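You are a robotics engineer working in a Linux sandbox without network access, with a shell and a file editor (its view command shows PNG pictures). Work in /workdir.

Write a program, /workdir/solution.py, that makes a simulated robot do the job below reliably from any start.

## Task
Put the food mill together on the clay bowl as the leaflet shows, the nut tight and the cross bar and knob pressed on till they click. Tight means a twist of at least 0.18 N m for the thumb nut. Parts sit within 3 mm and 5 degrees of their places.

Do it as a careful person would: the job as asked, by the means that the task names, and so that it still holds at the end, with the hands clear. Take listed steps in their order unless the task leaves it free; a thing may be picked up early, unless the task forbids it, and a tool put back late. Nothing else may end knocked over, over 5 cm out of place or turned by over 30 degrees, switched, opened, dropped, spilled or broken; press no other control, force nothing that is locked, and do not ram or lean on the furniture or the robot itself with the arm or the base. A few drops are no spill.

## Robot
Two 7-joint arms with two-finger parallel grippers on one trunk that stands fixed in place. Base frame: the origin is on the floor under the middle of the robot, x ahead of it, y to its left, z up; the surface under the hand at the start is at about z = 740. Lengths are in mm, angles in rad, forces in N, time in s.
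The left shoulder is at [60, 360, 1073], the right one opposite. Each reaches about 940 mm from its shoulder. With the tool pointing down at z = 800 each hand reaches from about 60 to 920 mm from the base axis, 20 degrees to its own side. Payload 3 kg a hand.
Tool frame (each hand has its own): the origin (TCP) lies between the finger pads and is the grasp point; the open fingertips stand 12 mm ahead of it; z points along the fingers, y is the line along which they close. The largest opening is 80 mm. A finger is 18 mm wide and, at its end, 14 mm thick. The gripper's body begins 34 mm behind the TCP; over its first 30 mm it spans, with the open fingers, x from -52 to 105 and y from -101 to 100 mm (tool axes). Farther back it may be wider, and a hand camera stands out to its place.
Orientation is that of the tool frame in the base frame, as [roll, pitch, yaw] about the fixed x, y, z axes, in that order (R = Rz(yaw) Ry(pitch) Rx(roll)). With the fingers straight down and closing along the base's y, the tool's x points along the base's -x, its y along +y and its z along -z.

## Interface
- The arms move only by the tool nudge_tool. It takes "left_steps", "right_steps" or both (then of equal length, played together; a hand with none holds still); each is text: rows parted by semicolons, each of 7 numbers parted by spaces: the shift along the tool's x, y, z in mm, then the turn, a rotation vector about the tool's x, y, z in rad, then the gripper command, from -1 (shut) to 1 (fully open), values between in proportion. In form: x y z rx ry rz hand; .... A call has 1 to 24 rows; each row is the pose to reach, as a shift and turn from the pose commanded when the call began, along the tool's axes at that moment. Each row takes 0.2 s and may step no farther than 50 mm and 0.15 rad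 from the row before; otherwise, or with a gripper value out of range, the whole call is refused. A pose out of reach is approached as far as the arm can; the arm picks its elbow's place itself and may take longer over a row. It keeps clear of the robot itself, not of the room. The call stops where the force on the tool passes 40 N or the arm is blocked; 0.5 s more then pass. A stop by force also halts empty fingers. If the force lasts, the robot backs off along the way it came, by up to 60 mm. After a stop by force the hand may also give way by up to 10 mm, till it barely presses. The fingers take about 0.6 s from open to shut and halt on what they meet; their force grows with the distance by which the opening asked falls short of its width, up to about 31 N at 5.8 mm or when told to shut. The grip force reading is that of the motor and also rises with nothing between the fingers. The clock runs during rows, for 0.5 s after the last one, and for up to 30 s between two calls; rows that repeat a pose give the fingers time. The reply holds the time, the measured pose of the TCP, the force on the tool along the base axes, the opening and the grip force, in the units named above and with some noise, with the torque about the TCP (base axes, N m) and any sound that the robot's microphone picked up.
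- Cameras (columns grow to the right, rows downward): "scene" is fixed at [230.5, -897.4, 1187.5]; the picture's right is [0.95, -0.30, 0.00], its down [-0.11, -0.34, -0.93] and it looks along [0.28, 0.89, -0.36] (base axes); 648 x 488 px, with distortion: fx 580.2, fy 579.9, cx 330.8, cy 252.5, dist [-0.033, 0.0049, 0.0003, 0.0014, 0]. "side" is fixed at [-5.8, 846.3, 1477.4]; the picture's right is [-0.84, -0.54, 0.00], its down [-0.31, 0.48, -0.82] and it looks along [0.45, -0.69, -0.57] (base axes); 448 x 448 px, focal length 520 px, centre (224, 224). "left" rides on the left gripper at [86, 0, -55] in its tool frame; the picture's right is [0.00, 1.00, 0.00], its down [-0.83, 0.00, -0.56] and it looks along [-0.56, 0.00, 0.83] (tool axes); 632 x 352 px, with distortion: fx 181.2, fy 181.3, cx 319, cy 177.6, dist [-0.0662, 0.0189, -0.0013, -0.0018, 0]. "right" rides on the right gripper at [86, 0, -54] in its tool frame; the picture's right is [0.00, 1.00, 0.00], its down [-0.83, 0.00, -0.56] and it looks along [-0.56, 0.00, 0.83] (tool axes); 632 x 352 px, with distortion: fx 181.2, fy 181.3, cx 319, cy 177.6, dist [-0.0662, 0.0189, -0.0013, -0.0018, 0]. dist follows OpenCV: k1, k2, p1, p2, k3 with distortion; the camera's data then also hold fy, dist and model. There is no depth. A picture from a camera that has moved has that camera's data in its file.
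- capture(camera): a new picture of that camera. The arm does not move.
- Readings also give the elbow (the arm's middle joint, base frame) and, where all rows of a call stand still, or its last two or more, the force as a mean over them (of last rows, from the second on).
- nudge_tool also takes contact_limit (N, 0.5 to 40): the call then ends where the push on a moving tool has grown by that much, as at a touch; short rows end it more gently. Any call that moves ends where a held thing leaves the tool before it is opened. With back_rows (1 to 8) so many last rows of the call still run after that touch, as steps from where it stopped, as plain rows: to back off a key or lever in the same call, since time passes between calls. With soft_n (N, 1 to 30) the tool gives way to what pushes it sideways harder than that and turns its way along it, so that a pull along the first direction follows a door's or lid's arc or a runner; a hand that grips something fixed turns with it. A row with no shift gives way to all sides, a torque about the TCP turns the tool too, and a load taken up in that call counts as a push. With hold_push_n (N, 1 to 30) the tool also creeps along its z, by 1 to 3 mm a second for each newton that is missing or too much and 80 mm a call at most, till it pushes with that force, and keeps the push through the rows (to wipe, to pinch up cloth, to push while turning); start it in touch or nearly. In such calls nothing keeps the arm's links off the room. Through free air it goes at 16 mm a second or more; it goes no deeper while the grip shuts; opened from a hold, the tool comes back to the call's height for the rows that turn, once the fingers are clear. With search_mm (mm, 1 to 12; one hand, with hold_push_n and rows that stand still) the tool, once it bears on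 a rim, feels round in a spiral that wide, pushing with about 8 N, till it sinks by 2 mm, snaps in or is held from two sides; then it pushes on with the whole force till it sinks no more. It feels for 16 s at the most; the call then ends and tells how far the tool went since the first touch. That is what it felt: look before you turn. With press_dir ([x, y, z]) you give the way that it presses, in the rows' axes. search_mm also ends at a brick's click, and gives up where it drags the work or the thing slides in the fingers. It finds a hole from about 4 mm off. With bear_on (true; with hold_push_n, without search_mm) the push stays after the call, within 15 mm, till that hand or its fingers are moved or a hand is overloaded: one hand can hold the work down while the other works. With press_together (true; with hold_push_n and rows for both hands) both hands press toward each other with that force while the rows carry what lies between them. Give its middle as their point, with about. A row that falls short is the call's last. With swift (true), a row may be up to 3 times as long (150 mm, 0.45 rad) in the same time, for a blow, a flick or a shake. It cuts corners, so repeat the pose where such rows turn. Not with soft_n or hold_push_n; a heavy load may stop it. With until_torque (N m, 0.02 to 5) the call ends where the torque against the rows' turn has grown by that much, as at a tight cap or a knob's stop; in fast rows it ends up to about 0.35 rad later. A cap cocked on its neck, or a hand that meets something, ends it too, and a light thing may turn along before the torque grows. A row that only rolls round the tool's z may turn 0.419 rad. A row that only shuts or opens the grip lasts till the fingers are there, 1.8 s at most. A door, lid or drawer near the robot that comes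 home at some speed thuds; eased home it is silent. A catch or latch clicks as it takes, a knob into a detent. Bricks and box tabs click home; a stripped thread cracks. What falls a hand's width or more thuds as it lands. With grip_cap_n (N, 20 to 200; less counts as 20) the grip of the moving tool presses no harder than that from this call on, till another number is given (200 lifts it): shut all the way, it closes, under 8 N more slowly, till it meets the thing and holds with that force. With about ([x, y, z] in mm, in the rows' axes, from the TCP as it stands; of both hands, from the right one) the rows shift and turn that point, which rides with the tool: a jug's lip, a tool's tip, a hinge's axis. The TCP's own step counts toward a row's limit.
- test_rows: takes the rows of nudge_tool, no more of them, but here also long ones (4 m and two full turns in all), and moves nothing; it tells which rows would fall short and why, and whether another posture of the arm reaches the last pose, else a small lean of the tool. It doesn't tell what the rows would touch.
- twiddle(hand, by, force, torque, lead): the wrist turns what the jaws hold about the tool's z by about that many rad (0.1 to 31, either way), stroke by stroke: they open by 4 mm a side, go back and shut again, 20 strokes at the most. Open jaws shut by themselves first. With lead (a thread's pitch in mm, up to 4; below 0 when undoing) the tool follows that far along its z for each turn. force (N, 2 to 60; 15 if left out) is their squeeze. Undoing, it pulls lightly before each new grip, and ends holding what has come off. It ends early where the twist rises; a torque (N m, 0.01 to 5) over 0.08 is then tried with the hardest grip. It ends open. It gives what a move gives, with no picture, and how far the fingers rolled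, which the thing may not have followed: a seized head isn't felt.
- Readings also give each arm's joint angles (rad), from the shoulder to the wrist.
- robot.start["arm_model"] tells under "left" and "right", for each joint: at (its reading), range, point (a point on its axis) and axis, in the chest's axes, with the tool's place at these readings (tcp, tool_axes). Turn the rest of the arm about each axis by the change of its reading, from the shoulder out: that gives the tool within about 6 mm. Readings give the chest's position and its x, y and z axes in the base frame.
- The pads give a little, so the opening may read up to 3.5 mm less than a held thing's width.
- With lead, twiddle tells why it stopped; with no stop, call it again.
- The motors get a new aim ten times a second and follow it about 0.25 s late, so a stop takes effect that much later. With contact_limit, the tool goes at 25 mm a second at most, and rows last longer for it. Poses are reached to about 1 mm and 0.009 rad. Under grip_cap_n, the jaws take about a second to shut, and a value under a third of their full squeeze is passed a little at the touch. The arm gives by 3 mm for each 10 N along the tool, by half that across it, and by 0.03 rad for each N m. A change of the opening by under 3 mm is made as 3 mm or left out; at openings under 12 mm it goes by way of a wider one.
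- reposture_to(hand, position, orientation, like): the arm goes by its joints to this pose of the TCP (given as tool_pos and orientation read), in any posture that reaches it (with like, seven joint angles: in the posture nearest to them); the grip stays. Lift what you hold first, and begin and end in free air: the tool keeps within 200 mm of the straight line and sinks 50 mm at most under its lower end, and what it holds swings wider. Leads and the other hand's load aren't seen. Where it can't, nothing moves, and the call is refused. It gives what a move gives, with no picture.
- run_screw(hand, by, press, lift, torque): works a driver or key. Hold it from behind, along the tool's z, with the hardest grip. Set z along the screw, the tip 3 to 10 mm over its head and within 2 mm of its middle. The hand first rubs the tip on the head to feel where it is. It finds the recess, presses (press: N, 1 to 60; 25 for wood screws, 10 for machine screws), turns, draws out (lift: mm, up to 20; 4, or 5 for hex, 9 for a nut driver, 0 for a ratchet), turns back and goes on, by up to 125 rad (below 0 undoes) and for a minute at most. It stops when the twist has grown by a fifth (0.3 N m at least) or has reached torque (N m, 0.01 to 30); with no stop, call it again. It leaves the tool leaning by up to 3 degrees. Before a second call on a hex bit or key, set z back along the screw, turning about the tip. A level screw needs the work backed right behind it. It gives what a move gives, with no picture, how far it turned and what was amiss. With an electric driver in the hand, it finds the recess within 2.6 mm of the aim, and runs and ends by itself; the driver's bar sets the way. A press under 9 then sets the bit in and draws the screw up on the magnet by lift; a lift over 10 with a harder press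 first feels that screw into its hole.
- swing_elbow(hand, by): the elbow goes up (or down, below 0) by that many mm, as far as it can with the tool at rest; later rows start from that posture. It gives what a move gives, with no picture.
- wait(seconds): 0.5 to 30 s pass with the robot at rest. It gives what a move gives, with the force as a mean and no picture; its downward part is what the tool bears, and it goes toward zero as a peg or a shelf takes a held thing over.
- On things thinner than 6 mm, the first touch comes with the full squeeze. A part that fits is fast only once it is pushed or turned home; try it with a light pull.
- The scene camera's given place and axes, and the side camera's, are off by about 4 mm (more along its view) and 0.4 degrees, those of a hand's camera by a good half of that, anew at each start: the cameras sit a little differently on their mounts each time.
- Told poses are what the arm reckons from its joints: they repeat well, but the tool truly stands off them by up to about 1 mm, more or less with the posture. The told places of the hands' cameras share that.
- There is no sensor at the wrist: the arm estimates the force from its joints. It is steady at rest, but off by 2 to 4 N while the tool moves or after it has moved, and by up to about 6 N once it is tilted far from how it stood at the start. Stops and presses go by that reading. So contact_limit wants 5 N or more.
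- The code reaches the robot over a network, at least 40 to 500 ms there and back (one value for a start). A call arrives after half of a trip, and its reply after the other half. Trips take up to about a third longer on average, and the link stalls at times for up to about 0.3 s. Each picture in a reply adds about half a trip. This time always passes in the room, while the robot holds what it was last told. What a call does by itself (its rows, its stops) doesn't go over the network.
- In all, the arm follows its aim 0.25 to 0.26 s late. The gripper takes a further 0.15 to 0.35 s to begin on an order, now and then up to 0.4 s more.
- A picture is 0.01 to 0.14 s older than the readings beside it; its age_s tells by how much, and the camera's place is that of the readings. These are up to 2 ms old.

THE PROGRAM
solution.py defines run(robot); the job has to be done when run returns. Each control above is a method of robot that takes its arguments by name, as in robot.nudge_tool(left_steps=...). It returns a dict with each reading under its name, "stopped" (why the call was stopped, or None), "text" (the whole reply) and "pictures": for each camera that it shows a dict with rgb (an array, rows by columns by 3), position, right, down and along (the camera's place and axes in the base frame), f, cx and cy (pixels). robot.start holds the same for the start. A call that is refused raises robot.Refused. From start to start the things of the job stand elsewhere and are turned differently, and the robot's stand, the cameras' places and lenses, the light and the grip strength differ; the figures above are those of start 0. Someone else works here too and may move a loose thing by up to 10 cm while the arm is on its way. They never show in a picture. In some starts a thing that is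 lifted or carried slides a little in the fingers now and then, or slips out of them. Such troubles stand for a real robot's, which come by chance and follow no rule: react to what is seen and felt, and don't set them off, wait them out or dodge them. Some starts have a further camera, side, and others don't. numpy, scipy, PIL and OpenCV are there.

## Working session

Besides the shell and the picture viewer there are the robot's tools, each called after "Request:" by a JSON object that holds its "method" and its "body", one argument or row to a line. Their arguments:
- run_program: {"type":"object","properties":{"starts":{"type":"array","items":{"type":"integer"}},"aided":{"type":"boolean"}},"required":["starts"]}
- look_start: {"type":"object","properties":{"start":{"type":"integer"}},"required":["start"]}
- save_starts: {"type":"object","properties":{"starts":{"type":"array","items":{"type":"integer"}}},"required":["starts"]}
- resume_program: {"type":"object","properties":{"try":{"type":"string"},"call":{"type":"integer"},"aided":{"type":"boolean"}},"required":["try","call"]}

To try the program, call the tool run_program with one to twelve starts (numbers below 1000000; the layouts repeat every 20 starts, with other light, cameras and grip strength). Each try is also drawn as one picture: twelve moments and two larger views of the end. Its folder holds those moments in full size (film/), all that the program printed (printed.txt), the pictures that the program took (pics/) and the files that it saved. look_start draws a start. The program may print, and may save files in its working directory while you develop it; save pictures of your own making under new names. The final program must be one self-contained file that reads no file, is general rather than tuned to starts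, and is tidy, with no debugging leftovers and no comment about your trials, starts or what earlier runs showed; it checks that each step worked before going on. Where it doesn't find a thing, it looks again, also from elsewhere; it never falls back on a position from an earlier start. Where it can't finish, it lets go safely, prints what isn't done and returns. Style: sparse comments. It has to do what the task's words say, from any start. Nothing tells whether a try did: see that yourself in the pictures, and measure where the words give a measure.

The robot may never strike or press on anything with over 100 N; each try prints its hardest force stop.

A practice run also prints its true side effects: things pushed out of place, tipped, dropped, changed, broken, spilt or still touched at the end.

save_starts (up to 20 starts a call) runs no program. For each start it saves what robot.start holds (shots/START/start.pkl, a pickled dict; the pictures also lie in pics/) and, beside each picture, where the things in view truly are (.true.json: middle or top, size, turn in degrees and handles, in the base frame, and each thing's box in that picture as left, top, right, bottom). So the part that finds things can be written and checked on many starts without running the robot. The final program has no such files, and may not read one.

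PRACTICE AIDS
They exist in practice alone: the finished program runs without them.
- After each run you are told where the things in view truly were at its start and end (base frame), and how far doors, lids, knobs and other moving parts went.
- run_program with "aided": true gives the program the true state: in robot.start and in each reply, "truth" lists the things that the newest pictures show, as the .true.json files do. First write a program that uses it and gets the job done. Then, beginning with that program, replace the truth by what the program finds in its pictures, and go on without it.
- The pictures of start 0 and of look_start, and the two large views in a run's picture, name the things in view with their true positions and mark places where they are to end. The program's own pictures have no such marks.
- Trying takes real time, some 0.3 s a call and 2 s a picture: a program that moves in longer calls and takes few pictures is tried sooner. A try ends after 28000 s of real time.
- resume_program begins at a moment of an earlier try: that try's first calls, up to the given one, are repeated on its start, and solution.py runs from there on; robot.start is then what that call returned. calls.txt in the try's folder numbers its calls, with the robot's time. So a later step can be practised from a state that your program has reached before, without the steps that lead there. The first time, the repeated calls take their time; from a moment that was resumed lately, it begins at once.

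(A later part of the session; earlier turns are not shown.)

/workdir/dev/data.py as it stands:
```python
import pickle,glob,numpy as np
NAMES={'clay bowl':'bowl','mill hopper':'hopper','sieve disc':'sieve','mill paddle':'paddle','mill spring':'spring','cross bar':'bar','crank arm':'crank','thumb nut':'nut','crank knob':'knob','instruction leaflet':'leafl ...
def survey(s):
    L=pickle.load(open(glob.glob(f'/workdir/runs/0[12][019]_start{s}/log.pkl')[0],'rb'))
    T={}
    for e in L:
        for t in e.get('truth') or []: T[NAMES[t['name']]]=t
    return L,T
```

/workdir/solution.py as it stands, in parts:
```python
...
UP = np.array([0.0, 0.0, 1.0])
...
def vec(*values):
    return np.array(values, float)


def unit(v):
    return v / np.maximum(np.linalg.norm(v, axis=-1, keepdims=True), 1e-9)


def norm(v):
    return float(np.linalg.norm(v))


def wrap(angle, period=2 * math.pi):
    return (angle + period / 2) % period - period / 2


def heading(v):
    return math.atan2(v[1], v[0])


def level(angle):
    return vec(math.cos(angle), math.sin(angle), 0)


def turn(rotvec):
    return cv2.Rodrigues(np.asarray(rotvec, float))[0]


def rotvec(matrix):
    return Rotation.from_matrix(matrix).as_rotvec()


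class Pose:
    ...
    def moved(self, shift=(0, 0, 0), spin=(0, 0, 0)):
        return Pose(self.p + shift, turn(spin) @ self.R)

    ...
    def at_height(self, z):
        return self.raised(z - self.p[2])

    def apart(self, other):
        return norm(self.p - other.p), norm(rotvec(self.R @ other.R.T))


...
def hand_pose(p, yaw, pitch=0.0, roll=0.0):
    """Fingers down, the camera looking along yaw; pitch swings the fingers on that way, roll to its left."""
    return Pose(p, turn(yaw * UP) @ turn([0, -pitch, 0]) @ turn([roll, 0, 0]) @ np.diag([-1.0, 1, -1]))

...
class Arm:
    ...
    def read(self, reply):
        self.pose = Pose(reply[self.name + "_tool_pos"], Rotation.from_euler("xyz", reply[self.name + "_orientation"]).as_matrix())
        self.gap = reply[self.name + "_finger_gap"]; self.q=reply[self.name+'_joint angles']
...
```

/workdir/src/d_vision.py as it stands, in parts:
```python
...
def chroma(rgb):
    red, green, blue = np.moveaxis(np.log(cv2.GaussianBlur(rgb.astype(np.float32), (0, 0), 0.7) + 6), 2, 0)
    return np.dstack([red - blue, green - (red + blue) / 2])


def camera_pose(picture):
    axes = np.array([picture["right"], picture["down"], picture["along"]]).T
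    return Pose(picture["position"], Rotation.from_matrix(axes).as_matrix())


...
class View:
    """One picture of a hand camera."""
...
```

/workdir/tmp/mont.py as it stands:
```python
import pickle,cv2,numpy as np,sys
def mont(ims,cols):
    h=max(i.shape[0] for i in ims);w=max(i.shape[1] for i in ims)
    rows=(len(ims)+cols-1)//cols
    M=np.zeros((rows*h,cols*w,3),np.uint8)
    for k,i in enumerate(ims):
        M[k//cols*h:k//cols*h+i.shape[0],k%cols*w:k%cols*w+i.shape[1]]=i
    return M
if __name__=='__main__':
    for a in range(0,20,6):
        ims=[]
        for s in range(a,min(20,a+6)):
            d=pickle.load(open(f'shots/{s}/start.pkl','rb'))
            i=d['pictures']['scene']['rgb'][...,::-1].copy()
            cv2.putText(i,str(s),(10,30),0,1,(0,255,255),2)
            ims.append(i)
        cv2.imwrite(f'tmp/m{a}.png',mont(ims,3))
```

```bash
cd /workdir
grep -l test_rows dev/*.py; grep -rh -i "fall short\|would\|posture" runs/*/printed.txt | cut -c1-600 | head -12; cat dev/e4.py | head -60; cat dev/e11.py | head -70
```

```text
dev/e8.py
SHORT [-1.86 -6.5  -1.16] None ['right hand out of reach, approached as far as the arm can: row 10 (row 10: the arm would meet the other arm; short by 6.0 mm and 0.14 rad)']
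SHORT [-1.66 -6.5  67.84] None ['right hand out of reach, approached as far as the arm can: row 1 (row 1: the arm would meet the other arm; short by 16.0 mm and 0.035 rad)']
SHORT [-1.76 -6.5  -2.16] None ['right hand out of reach, approached as far as the arm can: row 1 (row 1: the arm would meet the other arm; short by 7.0 mm and 0.14 rad)']
SHORT [-0.4  11.2  -0.76] None ['right hand out of reach, approached as far as the arm can: row 4 (row 4: the arm would meet the other arm; short by 3.0 mm and 0.175 rad)']
SHORT [-0.4  11.3  69.14] None ['right hand out of reach, approached as far as the arm can: row 1 (row 1: the arm would meet the other arm; short by 18.0 mm and 0.14 rad)']
SHORT [-0.4  11.3  -0.86] None ['right hand out of reach, approached as far as the arm can: row 1 (row 1: the arm would meet the other arm; short by 3.0 mm and 0.14 rad)']
def run(robot):
    log=[]
    L=Arm(robot,'left',log); R=Arm(robot,'right',log)
    B=np.array([509.4,86.5,740])
    try:
        H=np.array([647.6,377.7,740]); hy=rad(144.5)
        az=np.pi; Rm=down(az+np.pi/2,0,rad(23.2)); p=H+78.2*lv(az)+57*UP
        R.q_([450,-400,1050])
        L.q_(p-Rm[:,2]*120,Rm,G(40)); L.trim(p-Rm[:,2]*40); L.snap('pre'); L.trim(p); L.show(robot.wait(seconds=1))
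        L.go(g=-1,hold=3); L.snap('grip')
        L.go(p+100*UP,step=20); L.show(robot.wait(seconds=1)); L.snap('lift'); L.truth('mill hopper')
        d=rad(125.5); Rm=Rz(d)@Rm; az+=d
        p=B+78.2*lv(az)+(57+51)*UP
        L.go(p+50*UP,Rm,step=25,turn=.1); L.trim(p+22*UP); L.snap('over'); L.truth('mill hopper')
        L.go(p-6*UP,step=4,contact_limit=6); L.show(robot.wait(seconds=1))
        L.go(g=G(40),hold=3); L.go(L.cp-Rm[:,2]*60); L.truth('mill hopper','clay bowl')
        S=np.array([402.5,306.1,740])
        L.q_(S+200*UP,down(0)); L.trim(S+50*UP); L.trim(S+25*UP); L.go(g=-1,hold=3); L.go(S+200*UP); L.show(robot.wait(seconds=1));L.snap('sieve'); L.truth('sieve disc')
        L.go(B+200*UP,down(0.78)); L.trim(B+130*UP); L.snap('sieve'); L.go(B+70*UP,step=4,contact_limit=6); L.show(robot.wait(seconds=1)); L.truth('sieve disc','mill hopper'); L.snap('sieve')
        L.go(g=G(30),hold=3); L.go(B+200*UP); L.truth('sieve disc','mill hopper'); L.snap('done')
    finally:
        pickle.dump(log,open('log.pkl','wb'))
def run(robot):
    log=[]
    L=Arm(robot,'left',log); R=Arm(robot,'right',log); print(L.p,R.p); R.g=-1
    try:
        P=np.array([506.1,18.4,878.5+28-14])
        for lim in (10,14,18,22,26,30):
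            r=R.go(P,step=2,contact_limit=lim); R.truth('crank knob','crank arm','mill hopper')
            if 'heard' in r['text']: break
        R.snap('on')
        R.go(R.p+2*UP,contact_limit=5)
        R.go(g=G(50)); R.q_(R.p+60*UP); R.snap('off'); R.truth('crank knob','crank arm','mill hopper','thumb nut','cross bar')
        R.q_(R.p+[0,-50,60]); R.snap('off')
    finally:
        pickle.dump(log,open('log.pkl','wb'))
```

```bash
cd /workdir && cat > src/e_arm.py <<'E'


# ---------------------------------------------------------------- arms

DOWN = np.diag([-1.0, 1, -1])
SHUT, WIDE = 0.0, 80.0
UPPER_ARM, FOREARM = 326.6, 392.8


class Trouble(Exception):
    """A step went wrong."""


def straight(start, end, pace):
    way, angle = start.apart(end)
    count = max(1, math.ceil(max(way / pace, angle / 0.11)))
    spin = rotvec(end.R @ start.R.T)
    return [start.moved((end.p - start.p) * k / count, spin * k / count) for k in range(1, count + 1)]


def backed(tool, way):
    return tool.moved(-way * tool.R[:, 2])


class Arm:
    def __init__(self, robot, name, readings):
        self.robot, self.name, self.readings = robot, name, readings
        self.side = 1 if name == "left" else -1
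        self.shoulder = readings["chest position"] + vec(60, 360 * self.side, 0)
        self.rest = hand_pose((360, 540 * self.side, 1075), 0, -0.17)
        self.opening, self.load, self.held, self.heard = WIDE, None, None, ""
        self.mount, self.bias, self.tint = MOUNT, np.zeros(3), np.zeros(2)

    def reading(self, name):
        return np.array(self.readings[f"{self.name}_{name}"], float)

    @property
    def pose(self):
        return Pose(self.reading("tool_pos"), Rotation.from_euler("xyz", self.reading("orientation")).as_matrix())

    @property
    def gap(self):
        return float(self.reading("finger_gap"))

    def shot(self):
        picture = self.robot.capture(camera=self.name)["pictures"][self.name]
        return picture, self.pose, self.gap

    def view(self, picture, _, gap):
        return View(picture, (camera_pose(picture) @ MOUNT.inv).moved(-self.bias), self.mount, gap, self.tint)

    def look(self):
        return self.view(*self.shot())

    def calibrate(self, shots):
        self.bias = np.median([(camera_pose(picture) @ MOUNT.inv).p - tool.p for picture, tool, _ in shots], 0)
        tints = np.vstack([chroma(picture["rgb"])[:222:3, ::3].reshape(-1, 2) for picture, _, _ in shots])
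        self.tint = np.median(tints[tints[:, 0] < np.percentile(tints[:, 0], 15) + 0.05], 0)
        self.mount = calibrate([self.view(*shot) for shot in shots])

    def skeleton(self, tool):
        """The elbow and the wrist for this pose, and by roughly how many mm it lies within the arm's reach."""
        along = tool.R[:, 2]
        out = level(heading(tool.p - 207 * along - self.shoulder))
        ahead = unit(np.cross(along, np.cross(UP, out)))
        wrist = tool.p - 207 * along - 88 * ahead
        span = norm(wrist - self.shoulder)
        fold = math.acos(np.clip((span ** 2 + FOREARM ** 2 - UPPER_ARM ** 2) / (2 * span * FOREARM), -1, 1))
        dip = fold - math.asin((wrist - self.shoulder)[2] / span)
        elbow = wrist - FOREARM * (math.cos(dip) * out - math.sin(dip) * UP)
        bend = math.atan2(-along[2], along @ out) - dip + 0.21
        roll = math.atan2(tool.R[:, 0] @ np.cross(along, ahead), -tool.R[:, 0] @ ahead)
        ease = min(UPPER_ARM + FOREARM - 8 - span, span - 250, 150 * (bend + 0.3), 150 * (2.6 - bend),
                   150 * (2.75 - abs(wrap(roll + 0.785 * self.side))))
        return elbow, wrist, ease

    def polar(self, tool):
        out, yaw, middle = tool.p - self.shoulder, Pose(R=tool.R @ DOWN).yaw, -0.785 * self.side
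        lean = rotvec(turn(-yaw * UP) @ tool.R @ DOWN)
        return vec(norm(out[:2]), heading(out), out[2], middle + wrap(yaw - heading(out) - middle), *lean)

    def swing(self, start, end, pace=40.0):
        """Poses on a way round the shoulder that keeps the wrist within its range."""
        a, b = self.polar(start), self.polar(end)
        count = max(1, math.ceil(start.apart(end)[0] / pace))
        while True:
            poses = [Pose(self.shoulder + v[0] * level(v[1]) + v[2] * UP, turn((v[1] + v[3]) * UP) @ turn(v[4:]) @ DOWN)
                     for v in np.linspace(a, b, count + 1)]
            excess = max(max(way / pace, angle * 330 / pace) for way, angle in map(Pose.apart, poses, poses[1:]))
            if excess <= 1:
                return poses[1:]
            count = math.ceil(count * excess)

    def rows(self, poses):
        steps = [self.pose.inv @ pose for pose in poses]
        rows = (" ".join(f"{v:.4f}" for v in (*step.p, *rotvec(step.R), self.opening / 40 - 1)) for step in steps)
        return {f"{self.name}_steps": "; ".join(rows)}

    def nudge(self, poses, **options):
        reply = self.robot.nudge_tool(**self.rows(poses), **options)
        self.readings.update(reply)
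        self.heard += " ".join(line for line in reply["text"].splitlines() if "heard" in line)
        if self.load and self.gap < max(self.load.width - 6, 1):
            self.load = None
            raise Trouble("it slipped out of the fingers")
        return reply["stopped"]

    def follow(self, poses, **options):
        """Plays the poses. Tells whether a touch or the twist ended the move, where the options ask for that."""
        count = math.ceil(len(poses) / 24)
        for k in range(count):
            batch = poses[len(poses) * k // count:len(poses) * (k + 1) // count]
            stopped = self.nudge(batch, **options)
            if stopped and options:
                return True
            way, angle = self.pose.apart(batch[-1])
            if stopped or way > 9 or angle > 0.035:
                if stopped or way > 9 or angle > 0.035:
                    raise Trouble(f"the {self.name} arm fell short ({stopped or 'out of reach'})")
        return False

    def move(self, goal, pace=30.0, **options):
        return self.follow(straight(self.pose, goal, pace), **options)

    def settle(self, goal, pace=30.0):
        for _ in range(4):
            self.move(goal, pace)
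            way, angle = self.pose.apart(goal)
            if way < 0.3 and angle < 0.003:
                break

    def jaws(self, opening, **options):
        self.opening = opening
        if opening != SHUT:
            self.load = None
        self.nudge([self.pose] * 2, **options)
E
cat > dev/build.py <<'E'
import sys,glob,re
files=sorted(glob.glob('/workdir/src/*.py'))
mode=sys.argv[1]
s=''.join(open(f).read() for f in files)
if mode=='final':
    s=''.join(l for l in s.splitlines(True) if not l.rstrip().endswith('# dev'))
else:
    for f in sys.argv[2:]: s+='\n\n'+open(f).read()
open('/workdir/solution.py','w').write(s); compile(s,'s','exec'); print(len(s.splitlines()),'lines')
E
cat > dev/p1.py <<'E'
def run(robot):
    import time,pickle
    R=dict(robot.start); print([k for k in R], R['chest position'])
    L,Rr=Arm(robot,'left',R),Arm(robot,'right',R)
    for a in (Rr,L): a.follow(a.swing(a.pose,a.rest)); print(a.pose.apart(a.rest), R['time_s'])
    rng=np.random.default_rng(1); out=[]
    for k in range(260):
        a=(L,Rr)[k%2]
        t=hand_pose((rng.uniform(270,950),a.side*rng.uniform(-350,560),rng.uniform(760,900)),rng.uniform(-3.14,3.14),rng.choice([0,0,.25,-.25,.5,-.5,1.05,-1.05,.75,-.8]))
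        e=a.skeleton(t)[2]
        if e<-60: continue
        P=a.swing(a.pose,t.at_height(1000)); P=P[::-max(1,len(P)//12)][::-1]+[t]
        t0=time.time(); r=robot.test_rows(**a.rows(P))
        if len(out)<2 or (len(out)<30 and 'short' in r['text'] and k%5==0): print(round(e),{k:(v if k!='text' else v[:500]) for k,v in r.items() if k in('text','stopped') or not k.startswith(('left','right','chest'))},time.time()-t0)
        out.append((a.name,t.p,t.R,e,r['text']))
    pickle.dump(out,open('reach.pkl','wb')); print(robot.wait(seconds=.5)['time_s'],len(out))
E
python3 dev/build.py dev dev/p1.py
```

```text
757 lines
```

Request:
{"method": "run_program", "body": {
  "starts": [11],
  "aided": true
}}

```text
start 11: the program ran to its end; ended at 108 s after 205 calls; force stops 0; side effects: none; picture: runs/022_start11/film.png
truly, at the start (base frame, mm): clay bowl middle [509.0, 87.0, 781.0], turned -96.0 degrees; mill hopper middle [672.0, 412.0, 780.0], turned 144.0 degrees; sieve disc middle [402.0, 306.0, 750.0], turned 14.0 degrees; mill paddle middle [578.0, -96.0, 786.0], turned -96.0 degrees; mill spring middle [456.0, -378.0, 757.0], turned 62.0 degrees; crank arm middle [272.0, -86.0, 753.0], turned -87.0 degrees; cross bar middle [437.0, -152.0, 759.0], turned -87.0 degrees; thumb nut middle [363.0, -416.0, 747.0], turned -45.0 degrees; crank knob middle [573.0, -192.0, 759.0], turned -104.0 degrees; wide drying board middle [398.0, -174.0, 748.0], turned -87.0 degrees; instruction leaflet middle [806.0, -145.0, 873.0], turned -83.0 degrees
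truly, at the end (base frame, mm): clay bowl middle [509.0, 87.0, 781.0], turned -96.0 degrees; mill hopper middle [672.0, 412.0, 780.0], turned 144.0 degrees; sieve disc middle [402.0, 306.0, 750.0], turned 14.0 degrees; mill paddle middle [578.0, -96.0, 786.0], turned -96.0 degrees; mill spring middle [456.0, -378.0, 757.0], turned 62.0 degrees; crank arm middle [272.0, -86.0, 753.0], turned -87.0 degrees; cross bar middle [437.0, -152.0, 759.0], turned -87.0 degrees; thumb nut middle [363.0, -416.0, 747.0], turned -45.0 degrees; crank knob middle [573.0, -192.0, 759.0], turned -104.0 degrees
 [402.0, 306.0, 750.0], 'size': [108.0, 108.0, 21.0], 'yaw': 14.0, 'tilt': 0, 'foot_top_z': [740.0, 761.0]}, {'name': 'mill paddle', 'centre': [578.0, -96.0, 786.0], 'size': [100.0, 100.0, 92.0], 'yaw': -96.0, 'tilt': 0, 'foot_top_z': [740.0, 832.0]}, {'name': 'mill spring', 'centre': [456.0, -378.0, 757.0], 'size': [20.0, 19.0, 35.0], 'yaw': 62.0, 'tilt': 0, 'foot_top_z': [740.0, 775.0]}, {'name': 'crank arm', 'centre': [272.0, -86.0, 753.0], 'size': [90.0, 21.0, 26.0], 'yaw': -87.0, 'tilt': 0, 'foot_top_z': [740.0, 766.0]}, {'name': 'cross bar', 'centre': [437.0, -152.0, 759.0], 'size': [208.0, 24.0, 8.0], 'yaw': -87.0, 'tilt': 0, 'foot_top_z': [755.0, 763.0]}, {'name': 'thumb nut', 'centre': [363.0, -416.0, 747.0], 'size': [26.0, 26.0, 15.0], 'yaw': -45.0, 'tilt': 0, 'foot_top_z': [740.0, 755.0]}, {'name': 'crank knob', 'centre': [573.0, -192.0, 759.0], 'size': [32.0, 32.0, 38.0], 'yaw': -104.0, 'tilt': 0, 'foot_top_z': [740.0, 778.0]}], 'pictures': {}} 0.327190637588501
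-16 {'stopped': None, 'text': 'right hand would fall short: row 16, 17 (row 16: the arm is stretched; short by 13.0 mm and 0.017 rad; no clear posture reaches the last pose from here)', 'truth': [{'name': 'clay bowl', 'centre': [509.0, 87.0, 781.0], 'size': [190.0, 190.0, 81.0], 'yaw': -96.0, 'tilt': 0, 'foot_top_z': [740.0, 821.0]}, {'name': 'mill hopper', 'centre': [672.0, 412.0, 780.0], 'size': [208.0, 295.0, 81.0], 'yaw': 144.0, 'tilt': 0, 'foot_top_z': [740.0, 821.0]}, {'name': 'sieve disc', 'centre': [402.0, 306.0, 750.0], 'size': [108.0, 108.0, 21.0], 'yaw': 14.0, 'tilt': 0, 'foot_top_z': [740.0, 761.0]}, {'name': 'mill paddle', 'centre': [578.0, -96.0, 786.0], 'size': [100.0, 100.0, 92.0], 'yaw': -96.0, 'tilt': 0, 'foot_top_z': [740.0, 832.0]}, {'name': 'mill spring', 'centre': [456.0, -378.0, 757.0], 'size': [20.0, 19.0, 35.0], 'yaw': 62.0, 'tilt': 0, 'foot_top_z': [740.0, 775.0]}, {'name': 'crank arm', 'centre': [272.0, -86.0, 753.0], 'size': [90.0, 21.0, 26.0], 'yaw': -87.0, 'tilt': 0, 'foot_top_z': [740.0, 766.0]}, {'name': 'cross bar', 'centre': [437.0, -152.0, 759.0], 'size': [208.0, 24.0, 8.0], 'yaw': -87.0, 'tilt': 0, 'foot_top_z': [755.0, 763.0]}, {'name': 'thumb nut', 'centre': [363.0, -416.0, 747.0], 'size': [26.0, 26.0, 15.0], 'yaw': -45.0, 'tilt': 0, 'foot_top_z': [740.0, 755.0]}, {'name': 'crank knob', 'centre': [573.0, -192.0, 759.0], 'size': [32.0, 32.0, 38.0], 'yaw': -104.0, 'tilt': 0, 'foot_top_z': [740.0, 778.0]}], 'pictures': {}} 0.7257463932037354
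107.9 202
```

```bash
cd /workdir && head -c 700 runs/022_start11/printed.txt; echo; python3 - <<'E'
exec(open('dev/lib.py').read())
import re
O=pickle.load(open('runs/022_start11/reach.pkl','rb'))
print([o[4] for o in O if 'short' not in o[4]][:1])
for n,p,R,e,t in sorted(O,key=lambda o:o[3]):
    bad='short' in t
    if (bad and e>-3) or (not bad and e<3):
        a=Arm(None,n,{'chest position':vec(0,0,1073)}); v=a.polar(Pose(p,R))
        print(n[0],round(e),'r%d az%.1f z%d rel%.1f pitch%.2f'%(*v[:4],-v[5]),t[28:150] if bad else 'ok')
print(sum(e>3 for _,_,_,e,_ in O))
E
```

```text
['stopped', 'text', 'time_s', 'left_tool_pos', 'left_orientation', 'left_force', 'left_ft_torque', 'left_finger_gap', 'left_grasp_force', 'left_joint angles', 'left_elbow', 'right_tool_pos', 'right_orientation', 'right_force', 'right_ft_torque', 'right_finger_gap', 'right_grasp_force', 'right_joint angles', 'right_elbow', 'chest position', 'chest axes', 'truth', 'pictures', 'arm_model'] [0.1, 0.0, 1073.0]
(0.44721359549993256, 0.003400825075346577) 3.5
(0.6164414002968718, 0.004067203556112944) 6.7
-21 {'stopped': None, 'text': 'every row is in reach', 'every row is in reach': '', 'truth': [{'name': 'clay bowl', 'centre': [509.0, 87.0, 781.0], 'size': [190.0, 190.0, 81.0], 'yaw': -96.0, 'til
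['every row is in reach']
r -50 r484 az-0.4 z-179 rel-2.2 pitch0.25 ok
r -47 r297 az-0.5 z-225 rel-1.9 pitch0.50 ok
r -43 r342 az0.9 z-176 rel-2.2 pitch-0.50 ok
r -38 r434 az0.3 z-263 rel-2.1 pitch0.75 ok
l -36 r287 az0.6 z-283 rel-0.7 pitch-0.00 ok
r -36 r533 az0.5 z-182 rel-2.2 pitch0.75 ok
l -35 r587 az-1.0 z-234 rel0.3 pitch1.05 ok
r -34 r432 az0.5 z-205 rel-1.8 pitch1.05 ok
r -34 r271 az-0.3 z-268 rel-1.6 pitch0.75 ok
r -29 r732 az1.0 z-210 rel-2.0 pitch0.50 ok
l -25 r605 az-0.5 z-177 rel2.0 pitch0.25 ok
r -22 r403 az-0.3 z-186 rel3.5 pitch-0.80 ok
l -21 r579 az0.3 z-292 rel-3.7 pitch0.25 ok
l -18 r362 az0.3 z-176 rel1.0 pitch1.05 ok
r -18 r319 az-0.5 z-207 rel-0.5 pitch-0.00 ok
r -15 r597 az0.5 z-217 rel-2.2 pitch-0.50 ok
r -14 r523 az0.6 z-245 rel-1.7 pitch0.75 ok
l -12 r763 az-0.2 z-283 rel2.0 pitch-0.00 ok
r -12 r433 az-0.2 z-256 rel-2.0 pitch1.05 ok
r -10 r570 az-0.3 z-284 rel-2.0 pitch-0.00 ok
l -8 r324 az-0.2 z-257 rel-1.2 pitch-0.00 ok
l -6 r507 az-0.8 z-310 rel0.4 pitch0.75 ok
r -6 r625 az-0.1 z-210 rel0.8 pitch-1.05 ok
l -5 r377 az-0.0 z-283 rel2.1 pitch-0.25 ok
l -4 r782 az-0.2 z-231 rel2.0 pitch-0.00 ok
l -3 r701 az0.1 z-273 rel-1.9 pitch1.05 ok
r -2 r371 az-0.1 z-258 rel3.1 pitch-0.25 ok
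r 0 r613 az1.0 z-222 rel3.8 pitch0.75  row 10, 11, 12, 13, 14 (row 10: joint 2, 7 at its end (1 is at the shoulder); short by 7.0 mm and 0.471 rad; another post
r 1 r798 az-0.2 z-195 rel3.4 pitch-0.00  row 14, 15 (row 14: the arm is stretched; short by 27.0 mm and 4.119 rad; another posture of the arm reaches the last pos
l 2 r400 az0.2 z-182 rel-2.4 pitch-0.50 ok
l 2 r791 az-0.7 z-298 rel0.5 pitch-0.00 ok
l 7 r897 az-0.2 z-232 rel-3.0 pitch-0.80 row 14 (row 14: the arm is stretched; short by 55.0 mm and 5.061 rad; another posture of the arm reaches the last pose)
l 14 r537 az-0.2 z-265 rel-3.4 pitch-0.00 row 14, 15 (row 14: joint 2, 7 at its end (1 is at the shoulder); short by 2.0 mm and 0.105 rad; another posture of the ar
l 18 r679 az-0.7 z-221 rel-2.7 pitch0.50 row 14, 15, 16 (row 14: joint 7 at its end (1 is at the shoulder); short by 9.0 mm and 1.03 rad; another posture of the ar
l 21 r862 az-0.1 z-213 rel-3.0 pitch-0.50 row 14 (row 14: the arm is stretched; short by 47.0 mm and 4.957 rad; another posture of the arm reaches the last pose)
l 23 r602 az-1.2 z-269 rel1.4 pitch1.05 row 14, 15 (row 14: the arm would meet the other arm; short by 65.0 mm and 0.087 rad; no clear posture reaches the last po
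l 25 r502 az-1.0 z-277 rel-3.7 pitch1.05 row 10, 11 (row 10: joint 2, 7 at its end (1 is at the shoulder); short by 3.0 mm and 0.279 rad; another posture of the ar
l 29 r781 az-0.4 z-283 rel-3.3 pitch-0.25 row 14, 15, 16, 17 (row 14: joint 7 at its end (1 is at the shoulder); short by 5.0 mm and 0.611 rad; another posture of t
r 51 r723 az0.2 z-228 rel3.2 pitch-0.00  row 14, 15 (row 14: joint 7 at its end (1 is at the shoulder); short by 3.0 mm and 0.489 rad; another posture of the arm 
r 55 r643 az1.2 z-262 rel2.5 pitch-0.80  row 14, 15, 16, 17 (row 14: joint 7 at its end (1 is at the shoulder); short by 10.0 mm and 0.96 rad; another posture of 
r 57 r408 az0.3 z-183 rel3.2 pitch0.75  row 16 (row 16: joint 2, 7 at its end (1 is at the shoulder); short by 47.0 mm and 0.0 rad; another posture of the arm re
r 66 r487 az0.3 z-243 rel3.1 pitch0.50  row 14, 15, 16 (row 14: joint 2, 7 at its end (1 is at the shoulder); short by 3.0 mm and 0.297 rad; another posture of t
r 66 r568 az0.6 z-183 rel3.0 pitch0.75  row 15, 16, 17 (row 15: joint 2, 7 at its end (1 is at the shoulder); short by 4.0 mm and 0.454 rad; another posture of t
l 68 r467 az-0.9 z-265 rel-3.1 pitch0.50 row 14, 15, 16, 17, 18 (row 14: joint 2, 7 at its end (1 is at the shoulder); short by 4.0 mm and 0.559 rad; another postu
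r 78 r660 az1.2 z-239 rel1.0 pitch-0.50  row 16 (row 16: the arm would meet the other arm; short by 125.0 mm and 0.0 rad; another posture of the arm reaches the l
r 81 r635 az0.9 z-266 rel3.0 pitch-0.00  row 14, 15, 16, 17, 18 (row 14: joint 7 at its end (1 is at the shoulder); short by 8.0 mm and 0.855 rad; another posture
r 90 r752 az0.9 z-250 rel2.9 pitch-0.25  row 14, 15, 16, 17 (row 14: joint 7 at its end (1 is at the shoulder); short by 11.0 mm and 0.942 rad; another posture of
r 115 r683 az1.0 z-175 rel2.1 pitch-0.00  row 14, 15 (row 14: joint 7 at its end (1 is at the shoulder); short by 18.0 mm and 1.414 rad; another posture of the arm
r 118 r500 az0.4 z-183 rel2.7 pitch-0.25  row 14, 15 (row 14: joint 7 at its end (1 is at the shoulder); short by 3.0 mm and 0.576 rad; another posture of the arm 
136
```

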